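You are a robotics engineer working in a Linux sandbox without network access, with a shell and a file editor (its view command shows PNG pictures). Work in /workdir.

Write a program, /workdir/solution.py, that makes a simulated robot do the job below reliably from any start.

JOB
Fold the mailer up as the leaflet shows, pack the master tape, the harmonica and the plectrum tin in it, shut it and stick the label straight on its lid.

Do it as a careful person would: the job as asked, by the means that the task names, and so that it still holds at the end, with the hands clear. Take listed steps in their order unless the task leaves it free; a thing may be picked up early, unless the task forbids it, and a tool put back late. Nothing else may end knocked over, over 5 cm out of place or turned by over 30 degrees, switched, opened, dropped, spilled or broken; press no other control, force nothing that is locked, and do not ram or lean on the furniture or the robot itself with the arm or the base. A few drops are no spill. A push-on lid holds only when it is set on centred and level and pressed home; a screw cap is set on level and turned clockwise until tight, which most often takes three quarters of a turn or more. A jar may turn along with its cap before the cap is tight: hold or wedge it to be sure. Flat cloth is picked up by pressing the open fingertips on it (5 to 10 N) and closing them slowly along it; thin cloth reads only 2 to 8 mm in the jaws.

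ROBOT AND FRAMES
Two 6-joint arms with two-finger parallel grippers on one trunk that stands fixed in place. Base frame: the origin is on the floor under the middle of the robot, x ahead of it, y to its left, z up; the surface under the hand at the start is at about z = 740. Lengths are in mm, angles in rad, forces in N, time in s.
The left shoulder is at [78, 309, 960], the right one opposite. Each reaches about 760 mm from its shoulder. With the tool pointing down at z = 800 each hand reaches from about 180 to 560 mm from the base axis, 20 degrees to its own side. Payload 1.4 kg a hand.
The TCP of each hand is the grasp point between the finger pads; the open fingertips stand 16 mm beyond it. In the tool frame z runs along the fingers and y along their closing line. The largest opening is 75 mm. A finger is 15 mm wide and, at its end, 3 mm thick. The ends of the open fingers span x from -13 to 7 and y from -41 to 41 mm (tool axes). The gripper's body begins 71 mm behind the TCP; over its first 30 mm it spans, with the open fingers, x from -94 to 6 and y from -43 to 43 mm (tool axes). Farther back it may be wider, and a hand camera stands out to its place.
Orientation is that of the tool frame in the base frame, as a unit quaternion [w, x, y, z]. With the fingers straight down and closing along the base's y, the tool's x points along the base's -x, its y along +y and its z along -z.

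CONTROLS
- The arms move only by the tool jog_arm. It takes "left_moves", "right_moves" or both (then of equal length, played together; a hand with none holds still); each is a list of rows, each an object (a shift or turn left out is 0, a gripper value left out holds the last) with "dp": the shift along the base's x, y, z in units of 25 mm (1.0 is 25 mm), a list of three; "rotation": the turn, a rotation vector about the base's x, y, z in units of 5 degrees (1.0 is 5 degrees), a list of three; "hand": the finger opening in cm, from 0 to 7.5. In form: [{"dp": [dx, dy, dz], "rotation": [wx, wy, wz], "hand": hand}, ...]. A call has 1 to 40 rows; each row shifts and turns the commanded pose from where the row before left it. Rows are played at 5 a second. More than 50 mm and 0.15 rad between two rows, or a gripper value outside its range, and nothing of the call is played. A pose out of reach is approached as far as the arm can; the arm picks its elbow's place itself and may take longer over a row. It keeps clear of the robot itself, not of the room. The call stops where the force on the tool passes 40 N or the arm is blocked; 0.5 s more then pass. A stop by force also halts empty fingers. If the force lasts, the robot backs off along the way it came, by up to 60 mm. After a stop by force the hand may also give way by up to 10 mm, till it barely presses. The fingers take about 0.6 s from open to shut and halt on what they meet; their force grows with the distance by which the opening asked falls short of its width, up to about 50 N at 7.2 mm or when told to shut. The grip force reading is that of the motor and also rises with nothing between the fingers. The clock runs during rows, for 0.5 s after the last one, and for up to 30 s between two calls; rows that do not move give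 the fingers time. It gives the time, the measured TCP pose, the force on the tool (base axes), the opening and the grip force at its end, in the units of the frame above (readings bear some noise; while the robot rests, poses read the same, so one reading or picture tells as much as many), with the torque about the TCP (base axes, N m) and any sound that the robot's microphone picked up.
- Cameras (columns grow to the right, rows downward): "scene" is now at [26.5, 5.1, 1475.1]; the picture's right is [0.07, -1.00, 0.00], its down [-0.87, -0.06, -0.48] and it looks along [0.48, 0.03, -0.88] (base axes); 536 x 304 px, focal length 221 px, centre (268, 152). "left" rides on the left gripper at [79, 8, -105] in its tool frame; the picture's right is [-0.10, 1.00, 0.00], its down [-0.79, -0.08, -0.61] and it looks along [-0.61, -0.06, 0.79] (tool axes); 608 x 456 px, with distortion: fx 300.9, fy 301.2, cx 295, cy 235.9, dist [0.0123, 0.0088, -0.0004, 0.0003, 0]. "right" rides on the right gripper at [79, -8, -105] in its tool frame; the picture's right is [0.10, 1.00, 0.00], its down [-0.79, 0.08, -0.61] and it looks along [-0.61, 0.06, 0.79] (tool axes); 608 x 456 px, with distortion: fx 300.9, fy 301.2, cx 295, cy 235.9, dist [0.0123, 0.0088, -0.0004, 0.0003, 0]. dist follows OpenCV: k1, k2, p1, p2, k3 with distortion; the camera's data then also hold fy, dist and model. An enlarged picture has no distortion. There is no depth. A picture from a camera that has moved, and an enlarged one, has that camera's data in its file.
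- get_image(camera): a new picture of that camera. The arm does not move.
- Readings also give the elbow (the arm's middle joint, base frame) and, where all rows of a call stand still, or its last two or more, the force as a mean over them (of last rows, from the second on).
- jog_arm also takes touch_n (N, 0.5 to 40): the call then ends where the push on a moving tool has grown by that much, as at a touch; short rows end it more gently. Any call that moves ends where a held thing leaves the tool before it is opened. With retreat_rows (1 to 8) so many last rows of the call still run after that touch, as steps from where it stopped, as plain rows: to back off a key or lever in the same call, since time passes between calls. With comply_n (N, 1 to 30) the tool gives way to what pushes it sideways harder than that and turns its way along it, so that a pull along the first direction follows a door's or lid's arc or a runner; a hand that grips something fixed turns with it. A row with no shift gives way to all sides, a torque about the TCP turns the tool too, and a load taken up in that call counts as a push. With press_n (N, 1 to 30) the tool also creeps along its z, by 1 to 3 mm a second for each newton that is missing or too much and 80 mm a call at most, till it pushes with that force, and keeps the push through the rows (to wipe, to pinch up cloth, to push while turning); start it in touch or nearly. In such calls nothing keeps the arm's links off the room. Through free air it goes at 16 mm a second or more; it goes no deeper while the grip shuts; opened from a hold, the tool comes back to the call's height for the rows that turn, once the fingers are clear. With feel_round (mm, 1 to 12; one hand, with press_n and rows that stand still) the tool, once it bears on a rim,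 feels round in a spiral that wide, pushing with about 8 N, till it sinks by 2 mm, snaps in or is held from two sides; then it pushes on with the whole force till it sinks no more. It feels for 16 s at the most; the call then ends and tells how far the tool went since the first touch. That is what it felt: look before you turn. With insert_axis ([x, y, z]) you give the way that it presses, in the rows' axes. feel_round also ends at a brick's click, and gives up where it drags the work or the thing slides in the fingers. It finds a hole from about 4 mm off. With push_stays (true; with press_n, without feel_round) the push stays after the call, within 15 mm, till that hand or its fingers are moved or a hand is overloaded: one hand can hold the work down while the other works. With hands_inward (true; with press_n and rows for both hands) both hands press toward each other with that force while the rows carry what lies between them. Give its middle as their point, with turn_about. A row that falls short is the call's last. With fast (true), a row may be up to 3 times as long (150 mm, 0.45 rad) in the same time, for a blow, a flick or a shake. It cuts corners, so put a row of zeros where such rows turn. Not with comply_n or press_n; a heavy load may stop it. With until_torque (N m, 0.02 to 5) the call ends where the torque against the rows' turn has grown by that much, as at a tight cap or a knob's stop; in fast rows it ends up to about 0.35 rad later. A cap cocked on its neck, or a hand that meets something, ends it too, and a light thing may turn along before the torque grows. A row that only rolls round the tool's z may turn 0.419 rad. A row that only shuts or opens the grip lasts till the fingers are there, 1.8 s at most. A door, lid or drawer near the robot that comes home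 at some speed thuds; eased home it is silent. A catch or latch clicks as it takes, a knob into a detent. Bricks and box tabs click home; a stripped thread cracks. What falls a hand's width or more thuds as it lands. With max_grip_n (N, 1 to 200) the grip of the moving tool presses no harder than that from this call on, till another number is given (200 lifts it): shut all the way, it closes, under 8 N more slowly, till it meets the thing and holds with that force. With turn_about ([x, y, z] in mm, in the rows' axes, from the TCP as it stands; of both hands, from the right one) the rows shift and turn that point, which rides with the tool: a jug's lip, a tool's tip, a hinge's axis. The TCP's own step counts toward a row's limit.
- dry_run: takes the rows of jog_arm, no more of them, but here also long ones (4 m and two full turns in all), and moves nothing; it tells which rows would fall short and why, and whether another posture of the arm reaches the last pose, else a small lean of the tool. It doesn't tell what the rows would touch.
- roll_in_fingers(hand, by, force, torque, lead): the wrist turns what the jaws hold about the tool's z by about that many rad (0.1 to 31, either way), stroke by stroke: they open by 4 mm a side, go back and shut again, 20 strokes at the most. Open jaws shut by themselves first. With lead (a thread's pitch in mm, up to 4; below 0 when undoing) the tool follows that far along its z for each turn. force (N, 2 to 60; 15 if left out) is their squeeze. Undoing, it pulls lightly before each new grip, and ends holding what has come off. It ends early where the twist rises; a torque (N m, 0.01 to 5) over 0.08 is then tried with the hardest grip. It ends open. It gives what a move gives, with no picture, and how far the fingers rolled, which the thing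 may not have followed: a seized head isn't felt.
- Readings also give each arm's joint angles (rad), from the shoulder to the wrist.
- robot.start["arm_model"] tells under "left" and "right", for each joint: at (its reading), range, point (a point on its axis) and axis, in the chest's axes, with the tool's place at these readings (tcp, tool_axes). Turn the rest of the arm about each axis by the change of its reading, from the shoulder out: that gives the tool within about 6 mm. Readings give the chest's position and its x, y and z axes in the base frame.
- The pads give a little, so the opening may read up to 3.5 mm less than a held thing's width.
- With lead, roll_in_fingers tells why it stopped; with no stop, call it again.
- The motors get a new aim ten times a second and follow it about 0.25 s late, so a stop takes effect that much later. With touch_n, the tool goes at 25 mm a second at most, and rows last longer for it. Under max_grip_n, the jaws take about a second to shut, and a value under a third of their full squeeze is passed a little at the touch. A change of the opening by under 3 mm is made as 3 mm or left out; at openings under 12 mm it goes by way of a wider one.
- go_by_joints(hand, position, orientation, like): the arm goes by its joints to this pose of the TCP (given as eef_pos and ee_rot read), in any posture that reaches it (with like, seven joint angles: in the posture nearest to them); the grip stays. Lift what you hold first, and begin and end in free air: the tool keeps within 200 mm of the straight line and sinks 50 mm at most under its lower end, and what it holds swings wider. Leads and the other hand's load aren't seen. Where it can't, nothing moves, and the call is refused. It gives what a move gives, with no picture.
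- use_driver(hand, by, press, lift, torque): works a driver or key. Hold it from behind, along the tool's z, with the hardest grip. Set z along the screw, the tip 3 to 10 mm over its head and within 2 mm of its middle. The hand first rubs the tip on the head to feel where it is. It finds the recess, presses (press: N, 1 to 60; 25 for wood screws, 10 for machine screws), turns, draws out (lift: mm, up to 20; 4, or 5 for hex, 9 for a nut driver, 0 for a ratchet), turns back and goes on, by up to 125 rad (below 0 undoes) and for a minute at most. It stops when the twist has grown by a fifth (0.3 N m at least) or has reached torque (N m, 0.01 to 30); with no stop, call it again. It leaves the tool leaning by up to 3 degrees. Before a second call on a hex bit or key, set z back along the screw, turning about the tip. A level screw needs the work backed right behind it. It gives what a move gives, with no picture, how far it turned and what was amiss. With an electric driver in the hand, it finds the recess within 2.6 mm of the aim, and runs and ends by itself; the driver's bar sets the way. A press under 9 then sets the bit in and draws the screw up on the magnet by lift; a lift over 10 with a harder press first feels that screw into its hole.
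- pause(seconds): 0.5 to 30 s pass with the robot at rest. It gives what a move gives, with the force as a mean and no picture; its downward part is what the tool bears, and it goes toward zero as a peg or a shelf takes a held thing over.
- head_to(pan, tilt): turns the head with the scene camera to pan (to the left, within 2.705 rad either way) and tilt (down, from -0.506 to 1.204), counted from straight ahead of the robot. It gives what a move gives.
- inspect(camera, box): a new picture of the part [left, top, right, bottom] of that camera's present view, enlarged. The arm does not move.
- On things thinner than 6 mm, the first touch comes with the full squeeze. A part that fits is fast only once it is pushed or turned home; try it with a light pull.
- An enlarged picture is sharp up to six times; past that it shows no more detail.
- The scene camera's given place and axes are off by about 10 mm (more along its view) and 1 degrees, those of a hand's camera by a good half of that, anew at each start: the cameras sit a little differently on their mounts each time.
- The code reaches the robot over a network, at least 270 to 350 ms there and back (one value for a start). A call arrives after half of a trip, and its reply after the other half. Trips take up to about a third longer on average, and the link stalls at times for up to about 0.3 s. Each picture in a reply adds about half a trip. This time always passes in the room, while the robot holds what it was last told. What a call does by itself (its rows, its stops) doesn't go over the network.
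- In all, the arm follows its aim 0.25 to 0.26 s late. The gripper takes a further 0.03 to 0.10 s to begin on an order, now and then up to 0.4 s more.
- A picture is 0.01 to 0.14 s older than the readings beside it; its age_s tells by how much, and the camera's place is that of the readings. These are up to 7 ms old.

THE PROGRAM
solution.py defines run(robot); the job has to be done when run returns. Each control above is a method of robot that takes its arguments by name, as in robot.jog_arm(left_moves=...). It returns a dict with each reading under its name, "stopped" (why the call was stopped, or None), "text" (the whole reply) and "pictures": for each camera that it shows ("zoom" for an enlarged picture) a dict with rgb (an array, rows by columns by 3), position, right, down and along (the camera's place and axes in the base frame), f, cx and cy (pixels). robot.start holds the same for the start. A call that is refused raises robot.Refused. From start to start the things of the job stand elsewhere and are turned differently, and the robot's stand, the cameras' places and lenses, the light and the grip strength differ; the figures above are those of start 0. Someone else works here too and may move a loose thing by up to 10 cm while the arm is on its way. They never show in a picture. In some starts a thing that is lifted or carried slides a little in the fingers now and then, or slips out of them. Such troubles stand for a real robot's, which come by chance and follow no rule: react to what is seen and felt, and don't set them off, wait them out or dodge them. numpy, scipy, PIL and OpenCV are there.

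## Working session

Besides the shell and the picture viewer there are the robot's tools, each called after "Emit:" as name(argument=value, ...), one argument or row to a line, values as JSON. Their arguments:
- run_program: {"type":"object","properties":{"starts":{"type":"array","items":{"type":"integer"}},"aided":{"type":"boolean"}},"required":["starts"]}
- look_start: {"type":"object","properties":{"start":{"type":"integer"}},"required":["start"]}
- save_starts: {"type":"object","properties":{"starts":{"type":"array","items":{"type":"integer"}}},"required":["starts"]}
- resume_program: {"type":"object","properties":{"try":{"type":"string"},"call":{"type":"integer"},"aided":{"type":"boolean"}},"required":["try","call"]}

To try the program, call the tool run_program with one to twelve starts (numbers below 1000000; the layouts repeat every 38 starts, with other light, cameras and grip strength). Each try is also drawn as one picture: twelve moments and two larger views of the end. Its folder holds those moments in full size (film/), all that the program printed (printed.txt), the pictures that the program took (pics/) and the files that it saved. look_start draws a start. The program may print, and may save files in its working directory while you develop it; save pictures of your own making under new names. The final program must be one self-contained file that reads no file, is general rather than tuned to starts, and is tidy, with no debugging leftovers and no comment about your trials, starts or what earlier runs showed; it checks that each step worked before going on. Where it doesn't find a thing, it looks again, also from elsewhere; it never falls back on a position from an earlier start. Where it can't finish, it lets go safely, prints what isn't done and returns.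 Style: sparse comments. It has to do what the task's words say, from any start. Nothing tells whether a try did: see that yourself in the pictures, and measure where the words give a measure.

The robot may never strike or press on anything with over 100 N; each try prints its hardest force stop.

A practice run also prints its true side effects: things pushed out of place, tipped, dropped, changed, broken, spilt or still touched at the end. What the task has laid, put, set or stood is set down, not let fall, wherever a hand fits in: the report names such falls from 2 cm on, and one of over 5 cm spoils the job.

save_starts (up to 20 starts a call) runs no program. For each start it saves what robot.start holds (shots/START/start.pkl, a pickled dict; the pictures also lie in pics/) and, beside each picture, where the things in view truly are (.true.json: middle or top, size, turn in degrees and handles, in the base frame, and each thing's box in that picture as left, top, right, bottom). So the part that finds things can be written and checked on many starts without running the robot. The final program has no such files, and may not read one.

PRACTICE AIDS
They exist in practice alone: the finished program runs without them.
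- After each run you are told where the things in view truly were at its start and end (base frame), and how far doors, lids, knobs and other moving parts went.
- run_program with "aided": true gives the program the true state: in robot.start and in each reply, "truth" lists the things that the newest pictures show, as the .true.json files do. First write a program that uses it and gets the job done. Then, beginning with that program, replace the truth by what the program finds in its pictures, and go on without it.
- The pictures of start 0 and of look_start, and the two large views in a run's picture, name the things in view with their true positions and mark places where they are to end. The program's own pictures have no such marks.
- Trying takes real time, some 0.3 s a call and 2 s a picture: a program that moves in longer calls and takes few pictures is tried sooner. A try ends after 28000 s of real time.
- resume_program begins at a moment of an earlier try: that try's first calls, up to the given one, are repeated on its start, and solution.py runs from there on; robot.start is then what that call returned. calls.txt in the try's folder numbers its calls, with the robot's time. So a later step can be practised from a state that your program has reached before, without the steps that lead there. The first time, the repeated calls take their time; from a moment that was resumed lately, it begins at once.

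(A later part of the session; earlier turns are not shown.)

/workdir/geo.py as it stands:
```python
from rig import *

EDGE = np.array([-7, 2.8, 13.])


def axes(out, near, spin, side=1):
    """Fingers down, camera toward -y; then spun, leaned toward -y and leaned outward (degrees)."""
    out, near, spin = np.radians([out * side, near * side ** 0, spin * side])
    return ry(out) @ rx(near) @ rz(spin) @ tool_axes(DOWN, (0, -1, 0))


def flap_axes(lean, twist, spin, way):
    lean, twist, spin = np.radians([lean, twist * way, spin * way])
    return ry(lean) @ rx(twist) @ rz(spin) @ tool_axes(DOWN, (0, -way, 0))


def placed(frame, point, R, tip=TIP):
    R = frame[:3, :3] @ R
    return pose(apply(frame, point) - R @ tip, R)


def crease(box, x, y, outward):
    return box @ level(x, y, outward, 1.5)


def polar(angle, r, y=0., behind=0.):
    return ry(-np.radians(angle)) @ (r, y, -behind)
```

```bash
cd /workdir; cat model.py see.py
```

```text
import cv2
from functools import cached_property, lru_cache
from scipy.ndimage import map_coordinates
from kin import *


def mirrored(points, sx=1, sy=1):
    return [(x * sx, y * sy) for x, y in points]


def both_sides(half):
    return half + mirrored(half[::-1], -1)


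def both_ends(half):
    return half + mirrored(half[::-1], 1, -1)


def make_panels():
    """name: (parent, point on the crease, axis of the crease, outline); x to the right, y toward the lid."""
    panels = {
        'floor': (None, None, None, both_sides([(83.3, -56.5), (83.3, 56.5)])),
        'front': ('floor', (0, -56.5), (-1, 0), both_sides([(80, -56.5), (80, -127.4), (11, -127.4), (9.5, -122), (5.5, -118)])),
        'back': ('floor', (0, 56.5), (1, 0), both_sides([(80, 56.5), (80, 127.2)])),
        'lid': ('back', (0, 127.2), (1, 0), both_sides([(72.3, 127.2), (72.3, 237.2)])),
        'tuck': ('lid', (0, 237.2), (1, 0), both_sides([(67, 237.2), (67, 278), (64.5, 288), (59, 295), (52, 299.5), (43, 301.3)]))}
    ear = [(80, 59.2), (127.5, 59.2), (131.7, 63.5), (131.7, 109.5), (106.5, 123.5), (80, 125.4)]
    wing = [(72.3, 129.5), (83, 130.5), (93, 134.5), (105, 143), (118, 157), (133.2, 175.5), (133.2, 208), (72.3, 229.5)]
    for s, n in ((-1, 'L'), (1, 'R')):
        for name, parent, x, outline in (
                ('outer', 'floor', 83.3, both_ends([(83.3, 56.5), (91, 57.9), (154.3, 57.9)])),
                ('top', 'outer' + n, 154.3, both_ends([(154.3, 53.7), (161.1, 53.6)])),
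                ('inner', 'top' + n, 161.1, both_ends([(161.1, 53.6), (228.7, 50.8)])),
                ('fear', 'front', 80, mirrored(ear, 1, -1)), ('bear', 'back', 80, ear), ('wing', 'lid', 72.3, wing)):
            panels[name + n] = (parent, (s * x, 0), (0, -s), mirrored(outline, s))
    return panels


PANELS = make_panels()
CARD = 1.0


def panel_poses(angles):
    out = {'floor': pose((0, 0, CARD))}
    for name, (parent, point, axis, _) in PANELS.items():
        if parent:
            a = np.radians(angles.get(name, 0))
            R = rx(a * axis[0]) if axis[0] else ry(a * axis[1])
            p = np.array([*point, 0.])
            out[name] = out[parent] @ pose(p - R @ p, R)
    return out


def make_samples(step=4):
    out = {}
    for name, (_, _, _, outline) in PANELS.items():
        a = np.array(outline, float)
        b = np.roll(a, -1, 0)
        way = np.sign(np.sum(a[:, 0] * b[:, 1] - a[:, 1] * b[:, 0]))
        rows = []
        for p, q in zip(a, b):
            n = int(np.linalg.norm(q - p) / step)
            d = unit(q - p)
            rows += [(*(p + (q - p) * (i + .5) / n), 0, *d * way, 0) for i in range(n)]
        out[name] = np.array(rows)
    return out


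def make_cloud(outline, step=10):
    outline = np.array(outline, 'f4')
    lo, hi = outline.min(0), outline.max(0)
    xs, ys = (np.linspace(a, b, int((b - a) / step) + 2) for a, b in zip(lo, hi))
    return np.array([(x, y, 0) for x in xs for y in ys if cv2.pointPolygonTest(outline, (float(x), float(y)), True) > -3])


SAMPLES = make_samples()
CLOUDS = {name: make_cloud(panel[3]) for name, panel in PANELS.items()}


TINTS = {'wood': (0, 0), 'grey': (-.34, -.06), 'teal': (-.95, .26), 'green': (-.9, .72), 'purple': (-.55, -.42), 'maroon': (-.05, -.5),
         'red': (1, -.62), 'yellow': (.75, .3), 'brown': (.62, -.05)}


class View:
    hidden = wood = None

    def __init__(self, pic):
        self.rgb = pic['rgb']
        self.T = pose(pic['position'], np.column_stack([pic['right'], pic['down'], pic['along']]))
        self.T[:3, :3] = Rot.from_matrix(self.T[:3, :3]).as_matrix()
        self.f = np.array([pic['f'], pic.get('fy', pic['f'])])
        self.c = np.array([pic['cx'], pic['cy']]) - .5
        self.k = pic.get('dist', [0, 0, 0, 0, 0])
        self.size = self.rgb.shape[1::-1]
        smooth = cv2.GaussianBlur(self.rgb.astype('f4'), (0, 0), .8)
        r, g, b = np.moveaxis(smooth, -1, 0)
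        self.smooth = smooth
        self.chroma = (g + b) / 2 - r
        self.teal = (self.chroma > .09 * (r + g + b) + 2) & (g - r > .09 * (r + g + b) + 2) & (b - r > .4 * (g - r))

    @cached_property
    def tint(self):
        r, g, b = np.moveaxis(np.log(self.smooth + 6), -1, 0)
        return np.stack([r - b, g - (r + b) / 2, (r + g + b) / 3], -1)

    def wood_tint(self):
        r, g, b = np.moveaxis(self.smooth, -1, 0)
        return np.median(self.tint[(r > g) & (g > b) & (r < 1.5 * g) & (r > 1.2 * b) & (r > 70)], 0)

    @cached_property
    def colours(self):
        tint = self.tint - self.wood
        nearest = np.argmin([np.sum((tint[..., :2] - t) ** 2 * (1, 2.5), -1) for t in TINTS.values()], 0)
        return np.select([(tint[..., 2] < -1.05) & (nearest < 2), (tint[..., 2] > -.42) & (nearest == 1)], [len(TINTS), len(TINTS) + 1], nearest)

    def weighed(self, other=0., **weights):
        """A picture of weights, by the colour of each pixel; zero where an arm is in the way."""
        return np.array([weights.get(name, other) for name in (*TINTS, 'dark', 'white')], 'f4')[self.colours] * (self.hidden == 0)

    def project(self, points, T=None):
        c = apply(inv(self.T if T is None else T), points)
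        xy = c[..., :2] / np.maximum(c[..., 2:], 10)
        r2 = np.minimum(np.sum(xy ** 2, -1, keepdims=True), 4)
        k1, k2, p1, p2 = self.k[:4]
        skew = 2 * xy * (xy @ (p2, p1))[..., None] + r2 * (p2, p1)
        return (xy * (1 + k1 * r2 + k2 * r2 ** 2) + skew) * self.f + self.c

    def rays(self, pixels):
        xy = (np.asarray(pixels, float) - self.c) / self.f
        r2 = np.sum(xy ** 2, -1, keepdims=True)
        xy = xy / (1 + self.k[0] * r2 + self.k[1] * r2 ** 2)
        return np.concatenate([xy, np.ones_like(r2)], -1) @ self.T[:3, :3].T

    def on_level(self, pixels, z):
        d = self.rays(pixels)
        return self.T[:3, 3] + d * ((z - self.T[2, 3]) / d[..., 2:])

    def sample(self, image, pixels, order=1):
        return map_coordinates(image, [pixels[..., 1], pixels[..., 0]], order=order, mode='nearest')

    def inside(self, pixels, margin=2):
        return np.all((pixels > margin) & (pixels < np.array(self.size) - 1 - margin), -1)


def silhouette(view, box, angles, T=None):
    mask = np.zeros(view.size[::-1], np.uint8)
    for name, P in panel_poses(angles).items():
        outline = np.array([(x, y, 0) for x, y in PANELS[name][3]])
        uv = view.project(apply(box @ P, outline), T)
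        cv2.fillPoly(mask, [np.round(uv * 8).astype(np.int32)], 1, shift=3)
    return mask


def find_edges(view, box, angles, reach, T=None, names=None):
    """Points of the model's outline, and where the teal ends beside each of them in the picture."""
    mask = silhouette(view, box, angles, T)
    found = {}
    steps = np.arange(-reach - 3, reach + 3.1, .5)
    for name, P in panel_poses(angles).items():
        if names and name not in names:
            continue
        s = SAMPLES[name]
        uv = view.project(apply(box @ P, s[:, :3]), T)
        d = view.project(apply(box @ P, s[:, :3] + s[:, 3:]), T) - uv
        n = d[:, ::-1] * (1, -1) / (np.linalg.norm(d, axis=1, keepdims=True) + 1e-9)
        a, b = (view.sample(mask, uv + k * n, 0).astype(int) for k in (2.5, -2.5))
        n = n * (b - a)[:, None]
        ok = (a != b) & view.inside(uv) & (view.sample(mask, uv + 6 * n, 0) == 0)
        if not ok.any():
            continue
        line = uv[ok, None] + steps[:, None] * n[ok, None]
        chroma, teal = view.sample(view.chroma, line), view.sample(view.teal.astype('f4'), line) > .5
        fall = (chroma[:, 4:-8] - chroma[:, 8:-4])
        good = teal[:, :-12] & ~teal[:, 12:] & view.inside(line[:, 12:]) & view.inside(line[:, :-12])
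        if view.hidden is not None:
            good &= view.sample(view.hidden, line[:, 12:], 0) == 0
        i = np.argmax(fall * good / (1 + (steps[6:-6] / reach) ** 2), 1).clip(1, fall.shape[1] - 2)
        j = np.arange(len(i))
        lo, mid, hi = fall[j, i - 1], fall[j, i], fall[j, i + 1]
        shift = steps[6:-6][i] + .25 * np.clip((lo - hi) / np.minimum(lo - 2 * mid + hi, -1e-3), -2, 2)
        keep = good[j, i] & (mid > 3)
        found[name] = (s[ok][keep, :3], n[ok][keep], (uv[ok] + shift[:, None] * n[ok])[keep], ok.sum())
    return found


def edge_errors(view, box, angles, edges, T=None):
    poses = panel_poses(angles)
    out = [np.sum((view.project(apply(box @ poses[name], p), T) - uv) * n, 1) for name, (p, n, uv, _) in edges.items()]
    return np.concatenate(out + [np.zeros(0)])


def fit(views, state, sigma, reaches=(16, 10, 6, 4, 3, 3), names=None):
    """Robust fit of parameters x; state(x) gives the box pose, its angles and the camera poses."""
    sigma = np.asarray(sigma, float)
    x = np.zeros(len(sigma))
    for reach in reaches:
        box, angles, cams = state(x * sigma)
        edges = [find_edges(v, box, angles, reach, T, names) for v, T in zip(views, cams)]

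        def errors(y):
            box, angles, cams = state(y * sigma)
            return np.concatenate([edge_errors(v, box, angles, e, T) for v, e, T in zip(views, edges, cams)])
        for _ in range(3):
            e = errors(x)
            J = np.column_stack([(errors(x + .01 * d) - e) * 100 for d in np.eye(len(x))])
            w = .1 / (1 + (e / (reach / 3)) ** 2) ** 2 * (3 / reach) ** 2
            H = J.T @ (J * w[:, None]) + np.eye(len(x))
            x = x - np.linalg.solve(H, J.T @ (w * e) + x)
    e = errors(x)
    total = sum(v[3] for d in edges for v in d.values())
    return x * sigma, np.linalg.inv(H) * np.outer(sigma, sigma), int(np.sum(np.abs(e) < 1.5)), total


def nudge(x):
    return pose(x[:3], turn(np.radians(x[3:6])))
from geo import *
from collections import namedtuple

Thing = namedtuple('Thing', 'name size inside ring')
TAPE = Thing('master tape', (80, 58, 16), dict(red=1, white=.3, grey=.3, brown=.3, maroon=.2), dict(red=1))
TIN = Thing('plectrum tin', (60, 46, 16), dict(green=1, yellow=1, teal=.2, white=.1, grey=.1), dict(green=1, teal=.3))
HARMONICA = Thing('harmonica', (100, 27, 18), dict(white=1, grey=1, yellow=.8, brown=.8, dark=.3), dict(white=1, grey=1, red=1, green=1, dark=.7))
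LABEL = Thing('label', (64, 90, 0), dict(white=1, grey=-.2), dict(white=1, teal=.3))
TRAY = Thing('tray', (138, 298, 8), dict(purple=1, red=.5, green=.5, white=.2, grey=.2, yellow=.3, brown=.2), dict(purple=1, maroon=1))


def corners(thing):
    x, y, z = np.array(thing.size) / 2
    return block((-x, x), (-y, y), (-z, z))


def grid(lo, hi, step, z):
    X, Y = np.meshgrid(np.arange(lo[0], hi[0], step), np.arange(lo[1], hi[1], step))
    return np.stack([X, Y, np.full(X.shape, z)], -1)


def search(view, thing, z, near, reach):
    """The best place for a level thing whose middle is at height z, and how well it matches there."""
    step, half = min(thing.size[:2]) / 16, np.array(thing.size[:2]) / 2
    n = int(np.linalg.norm(half) / step) + 8
    points = grid(np.subtract(near[:2], reach + n * step), np.add(near[:2], reach + n * step), step, z + thing.size[2] / 2)
    uv = view.project(points)
    inside, ring = ((view.sample(view.weighed(**w), uv) * view.inside(uv)).astype('f4') for w in (dict(thing.inside, other=-.5), thing.ring))
    cells = grid((-n, -n), (n + 1, n + 1), 1, 0) * step
    best = (-9,)
    for yaw in range(0, 180, 6):
        out = (np.abs(cells @ rz(np.radians(yaw)))[..., :2] - half).max(-1) / step
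        a, b = ((mask / mask.sum()).astype('f4') for mask in (out < 0, (out > 3) & (out < 6)))
        _, value, _, (i, j) = cv2.minMaxLoc(cv2.matchTemplate(inside, a, cv2.TM_CCORR) - cv2.matchTemplate(ring, b, cv2.TM_CCORR))
        best = max(best, (value, *points[j + n, i + n, :2], yaw))
    return level(*best[1:], z), best[0]


def fit_block(view, thing, state, sigma, reaches=(12, 8, 5, 3, 3)):
    """Fit the outline of a block to its colours; returns its pose and the share of the outline that agrees."""
    image = np.sign(view.weighed(**dict(thing.inside, other=-1)))
    sigma, box = np.array(sigma, float), corners(thing)
    x = np.zeros(len(sigma))
    for reach in reaches:
        T = state(x * sigma)
        scale = view.f[0] / apply(inv(view.T), T[:3, 3])[2]
        hull = box[cv2.convexHull(view.project(apply(T, box)).astype('f4'), returnPoints=False)[:, 0]]
        pairs = [(p + (q - p) * t, unit(q - p)) for p, q in zip(hull, np.roll(hull, -1, 0)) if np.any(p != q)
                 for t in np.linspace(.12, .88, int(np.linalg.norm(q - p) / 4))]
        points, ways = np.array(pairs).transpose(1, 0, 2)
        uv = view.project(apply(T, points))
        d = view.project(apply(T, points + ways)) - uv
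        n = d[:, ::-1] * (1, -1) / np.linalg.norm(d, axis=1, keepdims=True)
        line = uv[:, None] + np.linspace(-reach, reach, 21)[:, None] * scale * n[:, None]
        profile = view.sample(image, line) * view.inside(line)
        ok = (profile != 0).mean(1) > .9
        if ok.sum() < 8:
            return T, 0
        seen = uv + profile.mean(1, keepdims=True) * reach * scale * n

        def errors(y):
            return np.sum((view.project(apply(state(y * sigma), points)) - seen) * n, 1)[ok] / scale
        x = least_squares(lambda y: np.r_[errors(y), y], x, loss='soft_l1', f_scale=reach / 4).x
    return state(x * sigma), np.sum(np.abs(errors(x)) < 2) / max(ok.sum(), .6 * len(ok))


def spot(view, thing, z, near, reach):
    T, match = search(view, thing, z, near, reach)
    T, share = fit_block(view, thing, lambda x: T @ level(*x, 0), (15, 15, 15))
    return T, match, share
```

```bash
cd /workdir; cat task.py
```

```text
from see import *


class Mailer:
    def __init__(self, T):
        self.T, self.angles = T, {}

    def points(self, names=None):
        return outline_points(self.T, self.angles, names)

    def cloud(self):
        return np.vstack([apply(self.T @ P, CLOUDS[n]) for n, P in panel_poses(self.angles).items()])


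def hand_axes(a, out=0, near=0, spin=0):
    """Fingers down, camera toward the robot; then spun, leaned toward the robot and leaned to the arm's own side."""
    out, near, spin = np.radians([out * a.side, near, spin * a.side])
    return rx(-out) @ ry(-near) @ rz(-spin) @ tool_axes(DOWN, (-1, 0, 0))


def tip_pose(point, R, tip=TIP):
    return pose(np.array(point, float) - R @ tip, R)


def raised(T, by):
    return pose(UP * by) @ T


def go(rig, m, a, T, opening=None, **options):
    rig.travel(a, T, np.vstack([m.cloud(), rig.things]), opening, **options)


def stand_by(rig, m, *arms):
    for a in arms or rig.arms:
        go(rig, m, a, tip_pose((270, 270 * a.side, TABLE + 190), hand_axes(a, 10, 0, 50)), rest=1)


def locate(rig, m, free=None, slop=(8, 8, 3), cameras=('scene', *HANDS)):
    """Fit the mailer's place, and the angles of the free panels, to new pictures."""
    free = free or {}
    views = [rig.zoom(m.points()) if c == 'scene' else rig.look(c) for c in cameras]
    k = 3 + len(free)

    def state(x):
        angles = {**m.angles, **{n: m.angles.get(n, 0) + d for n, d in zip(free, x[3:])}}
        return m.T @ level(*x[:3], 0), angles, [v.T @ nudge(x[k + 6 * i:]) for i, v in enumerate(views)]
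    sigma = [*slop, *free.values()] + [s for c in cameras for s in ([1] * 3 + [.1] * 3 if c == 'scene' else [1.5] * 3 + [.4] * 3)]
    x, C, good, total = fit(views, state, sigma, (30, 20, 12, 7, 4, 3))
    m.T, m.angles, _ = state(x)
    log('locate', m.T[:2, 3], yaw_of(m.T), {n: round(m.angles[n]) for n in free}, 'moved', x[:3], 'sd', np.sqrt(np.diag(C))[:k], good, total)
    return good / max(total, 1)


def pressing_axes(a, p):
    return hand_axes(a, 20, np.clip((np.hypot(p[0] - 60, p[1] - 300 * a.side) - 400) / 4, 0, 33))


def drag(rig, m, path, points, force=7, mu=.5, speed=9):
    """Slide the flat parts over the table under two fingertips."""
    tips = {a: np.array([apply(B, (*points[a], 2)) for B in (m.T, *path)]) for a in rig.arms}
    poses = {a: [tip_pose(p, pressing_axes(a, p)) for p in tips[a]] for a in rig.arms}
    ways = {a: [unit(d + 1e-6) for d in np.gradient(tips[a], axis=0)] for a in rig.arms}
    rig.swing({a: raised(p[0], 70) for a, p in poses.items()}, grip={a: 0 for a in rig.arms})
    rig.move({a: raised(p[0], 14) for a, p in poses.items()}, speed=20)
    rig.move({a: [p[0]] * 2 for a, p in poses.items()}, push={a: [DOWN * 0, DOWN * force] for a in rig.arms}, speed=6, rest=1)
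    rig.move(poses, push={a: force * (DOWN + mu * np.array(ways[a])) for a in rig.arms}, speed=speed, rest=2)
    m.T = path[-1]
    rig.move({a: [raised(p[-1], z) for z in (0, 6, 70)] for a, p in poses.items()}, push={a: [DOWN * 2, DOWN * 0] for a in rig.arms}, speed=20)


def hold(rig, a, T, force=16):
    rig.move({a: raised(T, 14)}, speed=20)
    rig.move({a: [T, T]}, push={a: [DOWN * 0, DOWN * force]}, speed=6, rest=1)


def let_go(rig, a, *then):
    rig.move({a: [a.aim, raised(a.aim, 8), *then]}, push={a: [DOWN * 2, DOWN * 0]}, speed=20)


def flap_normal(F, angle):
    return F[:3, :3] @ polar(angle + 90, 1)


def over_edge(F, way, reach, y):
    return placed(F, (reach + 10, y, 70), flap_axes(9, -10, 7, way), EDGE * (1, way, 1))


def get_under(rig, a, F, way, reach, y, squeeze):
    """Press a fingertip against the edge of a flat flap, lift the flap by friction and twist the tip under it."""
    tip, push = EDGE * (1, way, 1), -squeeze * F[:3, 0]

    def at(x, z, lean=9, twist=-10, spin=7):
        return placed(F, (x, y, z), flap_axes(lean, twist, spin, way), tip)

    def radius():
        return np.hypot(*apply(inv(F) @ a.at, tip)[::2])
    for lean in (9, 12, 6, 9, 14):
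        rig.move({a: at(reach + 10, 16, lean)}, speed=20)
        rig.move({a: [at(reach + 8, z, lean) for z in (8, -.5)]}, speed=5)
        rig.move({a: at(reach, -.5, lean)}, push={a: push + DOWN}, rest=1)
        r = radius()
        steps = [(7, lean, -10, 7), (11, lean, 8, 7), (15, lean, 25, 2), (18, 19, 25, 2), (20, 28, 25, 2)]
        if abs(r - reach) < 10:
            rig.move({a: [at(np.sqrt(r * r - z * z), z, *turns) for z, *turns in steps]}, push={a: push}, speed=6, spin=6)
            log('under', r - reach, radius() - r, rig.angles())
            if radius() > r - 9:
                return rig.move({a: at(np.sqrt(r * r - 32 * 32), 32, 42, 25, 2)}, push={a: push * .7}, speed=6, spin=6)
        rig.move({a: [raised(a.aim, 6), at(reach + 15, 35)]}, push={a: 0 * UP}, speed=15)
    raise Failed('a flap could not be lifted')


def sweep(rig, a, F, way, steps, **options):
    """Push a flap round its crease; a step is (angle, radius, place along the crease, lean, twist, force)."""
    poses = [placed(F, polar(angle, r, y, 2), flap_axes(lean, twist, 0, way)) for angle, r, y, lean, twist, _ in steps]
    rig.move({a: poses}, push={a: [flap_normal(F, s[0]) * s[5] for s in steps]}, **options)
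    log('sweep', steps[-1], rig.angles())


def fold_back_wall(rig, m):
    L, R = rig.arms
    F = crease(m.T, 0, 56.5, 90)
    rest = tip_pose(apply(m.T, (0, -12, 2)), hand_axes(L, 55))
    go(rig, m, L, raised(rest, 70), 0)
    go(rig, m, R, over_edge(F, 1, 245, 5), 0)
    hold(rig, L, rest, 18)
    get_under(rig, R, F, 1, 245, 5, 6.5)
    sweep(rig, R, F, 1, [(14, 234, 5, 58, 22, 0), (24, 228, 5, 68, 20, 0), (36, 220, 5, 70, 15, 1), (50, 212, 5, 72, 15, 1), (63, 200, 5, 72, 15, 1)], speed=16)
    sweep(rig, R, F, 1, [(63, 130, 5, 72, 15, 1), (66, 62, 5, 68, 15, 3), (90, 60, 5, 56, 15, 5), (115, 60, 5, 48, 15, 7), (141, 60, 5, 42, 15, 10)], speed=12, rest=85)
    sweep(rig, R, F, 1, [(115, 60, 5, 48, 15, 3), (90, 60, 5, 56, 15, 0), (60, 70, 5, 62, 15, 0), (40, 140, 5, 55, 15, 0)], speed=15)
    let_go(rig, L, raised(rest, 70))
    m.angles['back'] = 84


def fold_front_wall(rig, m):
    """Rock the blank back by its standing lid to get a finger under the front wall, then fold that."""
    L, R = rig.arms
    F, B = crease(m.T, 0, -56.5, -90), crease(m.T, 0, 56.5, 90)
    rest = tip_pose(apply(m.T, (35, 13, 2)), hand_axes(R, 3, 24))

    def lid(turned, r=220):
        return placed(B, polar(m.angles['back'] + turned, r, -25, -3), flap_axes(4, 22, 0, 1))

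    def edge(r, z, lean=18):
        return placed(F, (r, -28, z), flap_axes(lean, 20, 0, -1))
    go(rig, m, L, edge(84, 50), 0)
    go(rig, m, R, lid(9, 270), 0)
    rig.move({R: lid(9), L: edge(84, 9)}, speed=20)
    rig.move({R: lid(-33)}, speed=10, rest=2)
    log('rocked', rig.angles()); rig.zoom(m.points())
    rig.move({L: edge(55, 9, 36)}, speed=10, spin=5)
    rig.move({R: [lid(0), lid(9, 270)]}, speed=12)
    go(rig, m, R, pose(m.T[:3, :3] @ (10, -22, 60)) @ rest)
    hold(rig, R, rest, 14)
    log('held', rig.angles())
    sweep(rig, L, F, -1, [(22, 57, -28, 46, 20, 2), (45, 57, -25, 52, 20, 3), (65, 56, -22, 52, 10, 3.5), (90, 56, -22, 53, 0, 4), (115, 56, -22, 54, 0, 6), (141, 56, -22, 55, 0, 10)], speed=10, rest=85)
    sweep(rig, L, F, -1, [(115, 56, -22, 54, 0, 3), (90, 56, -22, 50, 0, 0), (60, 70, -22, 40, 0, 0), (60, 130, -22, 25, 0, 0)], speed=15)
    m.angles['front'] = 82
    stand_by(rig, m, L)
    let_go(rig, R, pose(m.T[:3, :3] @ (20, -5, 95)) @ rest)


def carry(rig, m, path):
    """Slide the mailer along by its front wall."""
    R = rig.right
    F = crease(m.T, 0, -56.5, -90)
    grasp = inv(m.T) @ placed(F, polar(m.angles['front'], 44, 40), flap_axes(3, 26, 0, -1))
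    above = pose(-45 * grasp[:3, 2]) @ grasp
    go(rig, m, R, m.T @ above, 40)
    rig.move({R: m.T @ grasp}, speed=12, rest=1)
    rig.move({}, grip={R: 0}, rest=3)
    log('pinch', R.opening, rig.angles())
    rig.move({R: [B @ grasp for B in path]}, speed=15, spin=5, rest=1)
    m.T = path[-1]
    rig.move({}, grip={R: 36}, rest=2)
    rig.move({R: m.T @ above})


def side_frame(m, a):
    """The crease of the side wall on this arm's side; y runs toward the lid on the right, toward the front on the left."""
    return crease(m.T, -83.3 * a.side, 0, 90 + 90 * a.side)


def fold_ear(rig, m, a, end):
    F, way = side_frame(m, a), -a.side
    wall = m.angles['back' if end > 0 else 'front']
    root = 56.5 + 18 / np.tan(np.radians(wall))

    def at(angle, r=37, behind=3):
        x, _, y = polar(angle, r, 0, behind)
        turns = ((53, 53, 50, 48), (15, 17, 27, 34), (0, -3, -17, -26)) if end > 0 else ((55,) * 4, (11, 18, 18, 5), (0,) * 4)
        lean, twist, spin = (np.interp(angle, (0, 60, 115, 154), v) for v in turns)
        return placed(F, (x - 3.3, (root - y) * end * way, 17), flap_axes(lean, twist, spin, way), (6 if end > 0 else np.interp(angle, (60, 120), (-4, 6)), 0, 16))

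    def push(angle, force):
        x, _, y = polar(angle + 90, force)
        return F[:3, :3] @ (x, -y * end * way, 0)
    clear = 16 if end > 0 else 24
    go(rig, m, a, raised(at(0, 85, clear), 25), 0)
    rig.move({a: [at(0, 70, clear), at(0, 39, clear - 6)]}, speed=15)
    steps = [(0, 0), (20, 1), (45, 1.6), (70, 1.8), (95, 2), (120, 2.2), (154, 2.3)]
    rig.move({a: [at(angle) for angle, _ in steps]}, push={a: [push(*s) for s in steps]}, speed=9, rest=20)
    log('ear', rig.angles())
    rig.move({a: [at(120), at(95), at(70), raised(at(30, 80, 0), 15)]}, push={a: [push(120, 1), push(95, 0)]}, speed=15)
    m.angles[('bear' if end > 0 else 'fear') + a.hand[0].upper()] = 82
    log('ear', rig.angles())


def hold_floor(rig, m, a, x=-50, force=20):
    rest = tip_pose(apply(m.T, (x * a.side, -7, 2)), hand_axes(a, 36, 0, 90))
    go(rig, m, a, pose(m.T[:3, :3] @ (-20 * a.side, -5, 60)) @ rest, 0)
    hold(rig, a, rest, force)


def roll_side_wall(rig, m, a):
    F, way = side_frame(m, a), -a.side
    y = -14 * way
    go(rig, m, a, over_edge(F, way, 145.4, 0), 0)
    get_under(rig, a, F, way, 145.4, 0, 6.5)
    sweep(rig, a, F, way, [(28, 134, 0, 58, 24, .5), (48, 128, y, 62, 22, .8), (70, 124, y, 60, 22, 1), (90, 121, y, 54, 25, 1)], speed=14)

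    def jaws(angle, lean, opening, r=50):
        """The inner fingertip on the inner wall, which has turned by this angle from the upright."""
        top = polar(90, 71) + polar(90 + angle / 2, 6.8)
        return placed(F, top + polar(90 + angle, r, y, 1.5), flap_axes(lean, 25, 0, way), (1, way * opening / 2, 16))
    steps = [(22, 52, 40), (45, 48, 74), (70, 37, 74), (90, 28, 68), (112, 17, 58), (135, 10, 46), (158, 4, 29), (178, 0, 11)]
    rig.move({a: [jaws(*s) for s in steps]}, grip={a: [s[2] for s in steps]},
             push={a: [DOWN * np.interp(s[0], (45, 90, 135, 178), (1, 2, 2, 0)) for s in steps]}, speed=7, spin=4)
    rig.move({}, grip={a: 0}, rest=4)
    log('squeezed', a.opening, rig.angles())
    m.angles.update({k + a.hand[0].upper(): 90 for k in ('outer', 'top', 'inner', 'fear', 'bear')})


def astride(m, a, z):
    """The jaws over this arm's side wall, leaning so that the gripper's rail lies along its top."""
    return placed(side_frame(m, a), (-3.4, -16 * a.side, z), flap_axes(0, 41, 0, -a.side), (6, 0, 16))


def latch_side_wall(rig, m, a):
    before = rig.clicks
    rig.move({}, grip={a: 25}, rest=2)
    rig.move({a: astride(m, a, 22)}, speed=8, rest=1)
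    rig.move({}, grip={a: 0}, rest=4)
    rig.move({}, grip={a: 0}, rest=2, max_grip_n=6)
    rig.move({a: [astride(m, a, z) for z in (14, 8, 5)]}, push={a: [DOWN * f for f in (6, 10, 15)]}, speed=5, rest=2)
    log('latch', a.opening, rig.clicks - before, rig.angles())
    rig.move({a: astride(m, a, 8)}, push={a: DOWN * 10}, grip={a: 0}, rest=3, max_grip_n=200)
    m.angles.update(front=87, back=87)


def shift_by_wall(rig, m, a, goal):
    rig.move({a: astride(m, a, 10)}, push={a: 0 * UP})
    m.T = goal
    rig.move({a: astride(m, a, 10)}, speed=12, spin=4)
    rig.move({a: astride(m, a, 8)}, push={a: DOWN * 12}, rest=1)


def straighten_back(rig, m, a, x=-10):
    """Push the back wall upright from behind."""
    F, way = side_frame(m, a), -a.side

    def at(angle, x=x, lean=76, twist=7):
        y, _, z = polar(angle, 48, 0, 1.5)
        return placed(F, (x, (56.5 + y) * way, z), flap_axes(lean, twist, 4, way), (6, 0, 16))
    start = m.angles['back'] - 13
    go(rig, m, a, at(start, 45, 62, 16), 0)
    rig.move({a: [at(start, 15), at(start), at(80), at(95)]}, push={a: [0 * UP, 0 * UP, -m.T[:3, 1], -3 * m.T[:3, 1]]}, speed=8, rest=8)
    log('straight', rig.angles())
    rig.move({a: [at(85), at(76), at(68)]}, push={a: [-m.T[:3, 1], 0 * UP]}, speed=4)
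    rig.move({a: [at(68, 15), at(68, 45, 62, 16)]}, speed=15)
    m.angles['back'] = 83
    log('straight', rig.angles())


def straighten_front(rig, m, a):
    F, y = crease(m.T, 0, -56.5, -90), -58 * a.side
    start = m.angles['front'] - 14
    go(rig, m, a, placed(F, polar(start, 90, y), flap_axes(30, 15, 0, a.side)), 0)
    sweep(rig, a, F, a.side, [(start, 55, y, 30, 15, 0), (94, 55, y, 26, 15, 2.5)], speed=8, rest=12)
    sweep(rig, a, F, a.side, [(65, 55, y, 30, 15, 0), (65, 90, y, 30, 15, 0)], speed=10)
    m.angles['front'] = 83
```

```bash
cd /workdir; cat lid.py pack.py dev2.py start21.py solution.py lg.sh mont.py
```

```text
from task import *


def lid_frame(m):
    """At the lid's hinge: x to the right, y along the lid, z toward its inner side."""
    return m.T @ panel_poses(m.angles)['lid'] @ pose((0, 127.2, .5))


def leave_wall(rig, m, a):
    rig.move({a: astride(m, a, 14)}, push={a: 0 * UP}, speed=8)
    rig.move({}, grip={a: 34}, rest=2)
    rig.move({a: pose(m.T[:3, :3] @ (0, -55, 90)) @ a.aim}, speed=20)


def lid_grasp(m, back=0):
    way = np.array([np.cos(np.radians(25)), -np.sin(np.radians(25)), 0])
    return placed(lid_frame(m), np.array([-55, 48, 0]) - back * way, tool_axes(way, (0, -1, 0)))


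def pinch_lid(rig, m):
    L = rig.left
    go(rig, m, L, lid_grasp(m, 95), 45)
    rig.move({L: lid_grasp(m)}, speed=15, rest=1)
    rig.move({}, grip={L: 0}, rest=4)
    log('lid pinch', L.opening, rig.angles())


def fold_tuck(rig, m):
    L, R = rig.arms
    F = lid_frame(m) @ pose((0, 110, 0))

    def at(angle, r=52, behind=2):
        y, _, z = polar(angle, r, 0, behind)
        return tip_pose(apply(F, (25, y, z)), hand_axes(R, np.interp(angle, (0, 90), (45, 30)), np.interp(angle, (0, 45, 90, 130), (4, 4, 20, 45)), 20), (6, 0, 16))

    def push(angle, force):
        y, _, z = polar(angle + 90, force)
        return F[:3, :3] @ (0, y, z)
    go(rig, m, R, at(0, 90, 18), 0)
    rig.move({R: at(0, 52, 14)}, speed=15)
    steps = [(0, 0), (12, 3), (28, 5), (45, 5), (70, 4), (90, 4), (108, 4)]
    rig.move({R: [at(angle) for angle, _ in steps]}, push={R: [push(*s) for s in steps], L: [-push(*s) for s in steps]}, speed=9, rest=20)
    log('tuck', rig.angles())
    rig.move({R: [at(85), at(60), at(45), at(35, 80, 20)]}, push={R: [push(85, 1), 0 * UP], L: 0 * UP}, speed=15)
    m.angles['tuck'] = 61
    log('tuck', rig.angles())


def fold_wing(rig, m, a, give):
    """Fold a wing in; its crease gives forward by up to so many mm."""
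    way, other = -a.side, rig.arms[a is rig.left]

    def at(angle, r=44, behind=2, u=62):
        lean, twist, spin = (np.interp(angle, (0, 30, 60, 115, 154), v) for v in ((64, 64, 62, 62, 66), (14, 36, 34, 30, 34), (0, 0, -3, -17, -26)))
        x, _, z = polar(angle, r, 0, behind + max(0, twist - angle) * .4)
        F = lid_frame(m) @ pose((0, 0, give * np.interp(angle, (0, 25, 95, 125, 155), (0, .85, 1, .3, -.8))))
        return tip_pose(apply(F, ((72.3 + x) * way, u, z)), side_frame(m, a)[:3, :3] @ flap_axes(lean, twist, spin, way), (6, 0, 16))

    def push(angle, force):
        x, _, z = polar(angle + 82, force)
        return lid_frame(m)[:3, :3] @ (x * way, 0, z)
    go(rig, m, a, at(0, 95, 12, 80), 0)
    rig.move({a: [at(0, 80, 12, 70), at(0, 44, 8)]}, speed=15)
    steps = [(0, 0), (12, 1.5), (28, 2.5), (45, 3), (70, 3.5), (95, 3.5), (120, 3.5), (140, 3.5), (156, 3.5)]
    brace = other.push
    rig.move({a: [at(angle) for angle, _ in steps]}, push={a: [push(*s) for s in steps], other: [brace - .7 * push(*s) for s in steps]}, speed=8, rest=20)
    log('wing', rig.angles())
    rig.move({a: [at(120), at(95), at(70), at(30, 90, 0, 70)]}, push={a: [push(120, 1), 0 * UP], other: brace}, speed=15)
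    m.angles['wing' + a.hand[0].upper()] = 85
    log('wing', rig.angles())


def front_grasp(m, a, back=0):
    T = placed(crease(m.T, 0, -56.5, -90), polar(m.angles['front'], 46, -30 * a.side), flap_axes(3, 42, 0, a.side))
    return T @ pose((0, 0, -back))


def pinch_front(rig, m, a):
    go(rig, m, a, front_grasp(m, a, 55), 36)
    rig.move({a: front_grasp(m, a)}, speed=12, rest=1)
    rig.move({}, grip={a: 0}, rest=3)
    rig.move({}, push={a: DOWN * 6}, rest=1)
    log('front pinch', a.opening, rig.angles())


def release(rig, a, opening, back):
    rig.move({}, push={a: 0 * UP}, grip={a: opening}, rest=2)
    rig.move({a: a.aim @ pose((0, 0, -back))}, speed=20)


def hold_wall_top(rig, m, a):
    """One fingertip presses on the side wall's top; the other, against its outer face, keeps it on the rim."""
    def at(x, z):
        return placed(side_frame(m, a), (x, 8 * a.side, z), flap_axes(50, 5, 0, -a.side), (1, -a.side * 4.5, 16))
    go(rig, m, a, at(25, 90), 9)
    rig.move({a: [at(10, 73), at(-5, 73)]}, speed=6, rest=1)
    rig.move({a: at(-5, 71)}, push={a: DOWN * 18}, rest=1)
    log('top', rig.angles())


def shut_lid(rig, m):
    """With the jaws over the lid's front edge, one finger brings the lid down and the other steers the tuck flap in."""
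    L = rig.left

    def point(angle, r, behind=0.):
        z, _, y = polar(angle, r, 0, behind)
        return np.array([0, -y, z])

    def jaws(tip, lean, y):
        return placed(m.T, tip + (5, 58, 72.5), rx(np.radians(lean)) @ ry(-.7) @ tool_axes(DOWN, (-1, 0, 0)), (5, y, 16))

    def on_tuck(lid, tuck, lean, r, on_flap, on_lid=0):
        return jaws(point(lid, 110) + point(lid + tuck, r, 2), lean, -24), m.T[:3, :3] @ (point(lid + tuck + 90, on_flap) + point(lid + 90, on_lid))

    def on_lid(lid, u, lean, force):
        return jaws(point(lid, u, 2), lean, 24), m.T[:3, :3] @ point(lid + 90, force)
    steps = [on_tuck(0, 38, 22, 35, 0), on_tuck(0, 61, 16, 33, 0), on_tuck(5, 72, 10, 33, .8), on_tuck(9, 86, 5, 33, 2), on_tuck(8, 97, 0, 33, 2.7), on_tuck(7, 106, 0, 35, 3),
             on_tuck(15, 109, 2, 40, 2.8, 1.5), on_tuck(22, 111, 4, 41, 2.8, 2.5), on_tuck(30, 112, 7, 41, 2.8, 2.8), on_tuck(38, 113, 10, 41, 2.8, 3), on_tuck(45, 114, 14, 40, 2.8, 3),
             on_tuck(52, 114, 17, 39, 2.8, 3), on_tuck(59, 114, 20, 37, 2.8, 3), on_tuck(66, 114, 24, 35, 2.8, 3), on_tuck(71, 114, 26, 33, 2.8, 3)]
    go(rig, m, L, pose(m.T[:3, :3] @ (-20, 0, 20)) @ steps[0][0], 48)
    rig.lead(L, steps, speed=8, spin=4)
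    steps = [on_lid(73, 76, 12, 3.5), on_lid(81, 82, 3, 4), on_lid(90, 88, -3, 6)]
    for T, push in steps:
        rig.move({L: T}, push={L: push}, speed=8, spin=4)
        log(apply(L.at, TIP) - apply(L.aim, TIP), rig.angles(), rig.truth['mailer front wall']['centre'])
    rig.move({}, push={L: DOWN * 9}, rest=15); log(rig.angles())
    m.angles['lid'] = 90
    let_go(rig, L, raised(L.aim, 70)); log(rig.angles())
from lid import *

CORNER = np.array([6, 0, 16.])
LEAN = 33


def grasp_of(thing, lean=LEAN):
    """The hand in the frame of a thing that it holds across its width."""
    return tip_pose((0, 0, 2.5 - thing.size[2] / 2), ry(-np.radians(lean)) @ tool_axes(DOWN, (-1, 0, 0)), CORNER)


def facing(a, T):
    """The same block, turned so that its length points away from this arm's shoulder."""
    away = T[:3, 3] - (60, 300 * a.side, 0)
    return T if away[:2] @ T[:2, 0] > 0 else T @ level(0, 0, 180, 0)


def backed(T, by):
    return T @ pose((0, 0, -by))


def pick(rig, m, thing, T):
    R = rig.right
    T, grasp = facing(R, T), grasp_of(thing)
    for _ in range(3):
        go(rig, m, R, backed(T @ grasp, 75), 75, rest=1)
        seen, match, share = spot(rig.look('right'), thing, T[2, 3], T[:3, 3], 130)
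        seen = seen @ level(0, 0, 180 * (seen[:3, 0] @ T[:3, 0] < 0), 0)
        shift, T = gap(seen, T), seen
        log('item', thing.name, T[:3, 3], yaw_of(T), match, share, shift, rig.truth.get(thing.name, {}).get('centre'))
        if shift[0] < 15:
            break
    rig.move({R: [backed(T @ grasp, 45), backed(T @ grasp, 25)]}, grip={R: min(75, thing.size[1] + 26)}, speed=15, rest=1)
    rig.move({R: T @ grasp}, speed=8, rest=1)
    rig.settle(R)
    rig.show(R, 'at item')
    rig.move({}, grip={R: 0}, rest=6, max_grip_n=25)
    log('grip', R.opening)
    held = inv(R.at) @ T
    R.load = apply(held, filled(corners(thing)))
    rig.move({R: [raised(T @ grasp, z) for z in (12, 45)]}, speed=12, rest=1)
    return inv(grasp)


def in_hand(rig, thing, held):
    R = rig.right
    view = rig.look('right')
    T, share = fit_block(view, thing, lambda x: R.at @ held @ nudge((x[0], x[1], x[2], 0, x[3], x[4])), (8, 1, 4, 8, 1))
    log('in hand', thing.name, (inv(held) @ inv(R.at) @ T)[:3, 3], np.degrees(rotvec((inv(held) @ inv(R.at) @ T)[:3, :3])), share)
    return inv(R.at) @ T


def put_in(rig, m, thing, held, height):
    R = rig.right
    place = level(0, 4, 180 if thing is HARMONICA else 90, 3 + height + thing.size[2] / 2)

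    def at(z):
        return raised(m.T @ place, z) @ inv(held)
    above = 88 - height
    go(rig, m, R, pose(-25 * m.T[:3, 1]) @ at(above + 10), rest=1)
    in_hand(rig, thing, held); rig.zoom(m.points())
    rig.move({R: at(above)}, speed=15, rest=1)
    rig.settle(R)
    rig.move({R: at(12)}, speed=10, rest=1)
    rig.settle(R)
    rig.show(R, 'over')
    rig.move({R: at(0)}, push={R: DOWN * 1.5}, speed=5, rest=2)
    rig.show(R, 'down'); log(rig.truth.get(thing.name))
    R.load = R.load[:0]
    rig.move({}, grip={R: thing.size[1] + 9}, push={R: 0 * UP}, rest=3, max_grip_n=200)
    rig.move({R: [at(20), at(above), pose(-25 * m.T[:3, 1]) @ at(above + 10)]}, speed=14)
import pickle, os, time
import rig as R_
from rig import *
np.set_printoptions(precision=1, suppress=True, linewidth=200)
def log(*a):
    with open('log.txt', 'a') as f: print(*[round(float(x),2) if isinstance(x,(float,np.floating)) else x for x in a], file=f)
R_.log=log
SHORT={'mailer front wall':'front','mailer back wall':'back','mailer lid':'lid','mailer tuck flap':'tuck'}
for s_,n_ in (('left','L'),('right','R')):
    for a_,b_ in (('outer wall','outer'),('wall top','top'),('inner wall','inner'),('front ear','fear'),('back ear','bear'),('lid wing','wing')): SHORT[f'mailer {s_} {a_}']=b_+n_
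class DevRig(Rig):
    def __init__(self, robot):
        self.n=0; self.rec=[]; self.truth={t['name']:t for t in robot.start.get('truth',[])}; self.views=[]
        super().__init__(robot)
    def call(self,name,**k):
        r=super().call(name,**k); self.n+=1
        for t in r.get('truth',[]): self.truth[t['name']]=dict(t,n=self.n)
        if r.get('stopped'): log('STOPPED',self.n,r['stopped'])
        if name=='jog_arm':
            for l in r['text'].split('\n'):
                if not l.startswith(('stops so far','stopped in','truth','time','left_','right_','chest','head','left joints','right joints')): log('  TEXT',self.n,l[:200])
        return r
    def look(self,*a,**k):
        v=super().look(*a,**k)
        self.views.append(dict(n=self.n,cam=a[0],T=v.T.copy(),f=v.f,c=v.c,k=v.k,rgb=v.rgb,hidden=v.hidden,wood=v.wood,truth=dict(self.truth),arms=[(x.at,x.opening,x.q) for x in self.arms]))
        return v
    def play(self,*a,**k):
        try: super().play(*a,**k)
        finally: self.note()
    def note(self):
        import check
        A=[check.arm_balls(x.hand,x.at,x.opening) for x in self.arms]; d=check.ball_gap(A[0][0],A[1][0]); mg=[np.degrees(min((x.q-Q_LOW).min(),(Q_HIGH-x.q).min())) for x in self.arms]
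        if d<30 or min(mg)<4: log('  TIGHT',self.n,'hands',round(d),'joint margins',np.array(mg))
        self.rec.append(dict(n=self.n,t=self.reply['time'],arms=[dict(q=x.q,lag=x.lag,at=x.at,aim=x.aim,felt=x.felt,push=x.push,way=x.way,cmd=x.command) for x in self.arms],reply={a:b for a,b in self.reply.items() if a not in('pictures','truth')}))
    def show(self,a,tag=''):
        log(tag,self.n,a.hand[0],'tip',apply(a.at,TIP),'err',apply(a.at,TIP)-apply(a.aim,TIP),'lag',np.degrees(a.lag),'F',a.felt,'open',a.opening)
    def angles(self):
        return ' '.join(f"{SHORT[n]}={t['now']}" for n, t in sorted(self.truth.items()) if 'now' in t and n in SHORT and t.get('n',0)>=self.n-1 and abs(t['now'])>.15)
    def dump(self):
        pickle.dump(self.rec,open('rec.pkl','wb')); pickle.dump(self.views,open('views.pkl','wb'))
    def checkpoint(self,tag,**extra):
        d={k:v for k,v in self.__dict__.items() if k not in('robot','rec','views')}
        pickle.dump((d,extra),open(f'cp_{tag}.pkl','wb')); log('CHECKPOINT',tag,'call',self.n,'t',self.reply['time'])
    @classmethod
    def restore(cls,robot,run,tag):
        import glob
        d,extra=pickle.load(open(sorted(glob.glob(f'/workdir/runs/{run}*/cp_{tag}.pkl'))[-1],'rb'))
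        self=cls.__new__(cls); self.__dict__.update(d); self.robot=robot; self.rec=[]; self.views=[]
        if 'things' not in d: self.things=np.vstack([apply(level(482,326,-97),filled(block((-59,59),(-60,60),(0,75)),12)),apply(level(469,-356,80),filled(block((-70,70),(-150,150),(0,20)),15))])
        if 'woods' not in d: self.woods={'scene':np.array([.48,.04,4.84]),'right':np.array([.31,.05,5.1]),'left':np.array([.31,.05,5.1])}
        return self,extra
def load_view(d):
    v=View(dict(rgb=d['rgb'],position=d['T'][:3,3],right=d['T'][:3,0],down=d['T'][:3,1],along=d['T'][:3,2],f=d['f'][0],fy=d['f'][1],cx=d['c'][0]+.5,cy=d['c'][1]+.5,dist=d['k']))
    v.hidden=d['hidden']; v.wood=d.get('wood'); return v

def tool_at(box,point,z,x,tip=TIP):
    R=box[:3,:3]@tool_axes(z,x)
    return pose(apply(box,point)-R@np.array(tip,float),R)
from dev2 import *
def begin(robot):
    g,e=DevRig.restore(robot,'008','cal'); g2,_=DevRig.restore(robot,'009','cal')
    for a,b in zip(g.arms,g2.arms):
        a.model,a.fingers=b.model,b.fingers; a.aim=a.at; a.lost=False
    return g,e['box']
import sys
sys.path.insert(0,'/workdir')
from dev2 import *
import task, lid, pack
from pack import *
task.log=lid.log=pack.log=log
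def run(robot):
    g,e=DevRig.restore(robot,'040','open'); L,R=g.arms; m=e['m']
    try:
        h=0
        for th in (TAPE,TIN,HARMONICA):
            go(g,m,R,park_pose(R),rest=1)
            log(locate(g,m,cameras=('scene',)),g.truth['mailer'])
            v=g.zoom(apply(level(463,-353,0),block((-190,190),(-150,150),(0,))),0)
            T,a,b=spot(v,th,744+th.size[2]/2,(463,-353),200); log(th.name,T[:3,3],yaw_of(T),a,b,g.truth[th.name])
            held=pick(g,m,th,T); put_in(g,m,th,held,h); h+=th.size[2]
        stand_by(g,m); g.zoom(m.points())
        for th in (TAPE,TIN,HARMONICA): log(g.truth[th.name])
        g.checkpoint('packed',m=m)
    except Failed as e: log(e)
    finally: g.dump()
#!/bin/bash
d=$(ls -d runs/${1}* | tail -1); echo $d; grep -v ^travel $d/log.txt | sed -E 's/ (fear|bear|outer|top|inner)[LR]=[-0-9.]+//g'
import sys,pickle
from PIL import Image, ImageDraw
def montage(ims,cols,w,out,labels=None):
    h=max(int(w*i.height/i.width) for i in ims)
    M=Image.new('RGB',(cols*w,h*((len(ims)+cols-1)//cols)))
    for k,i in enumerate(ims):
        j=i.resize((w,int(w*i.height/i.width)),Image.LANCZOS)
        if labels: ImageDraw.Draw(j).text((3,3),str(labels[k]),fill='yellow')
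        M.paste(j,((k%cols)*w,(k//cols)*h))
    M.save(out)
if __name__=='__main__':
    import glob
    d=sorted(glob.glob(f'runs/{sys.argv[1]}*'))[-1]
    fs=sorted(f for f in glob.glob(d+'/pics/*.png') if '/000_' not in f)
    cols=int(sys.argv[2]); w=int(sys.argv[3])
    if len(sys.argv)>4:
        sel=eval(f'list(range({len(fs)}))[{sys.argv[4]}]') if ':' in sys.argv[4] else [int(x) for x in sys.argv[4].split(',')]
    else: sel=list(range(len(fs)))
    montage([Image.open(fs[i]) for i in sel],cols,w,'view/a.png',[f'{i} '+fs[i].split('/')[-1][:-4] for i in sel]); print(d,len(fs))
```

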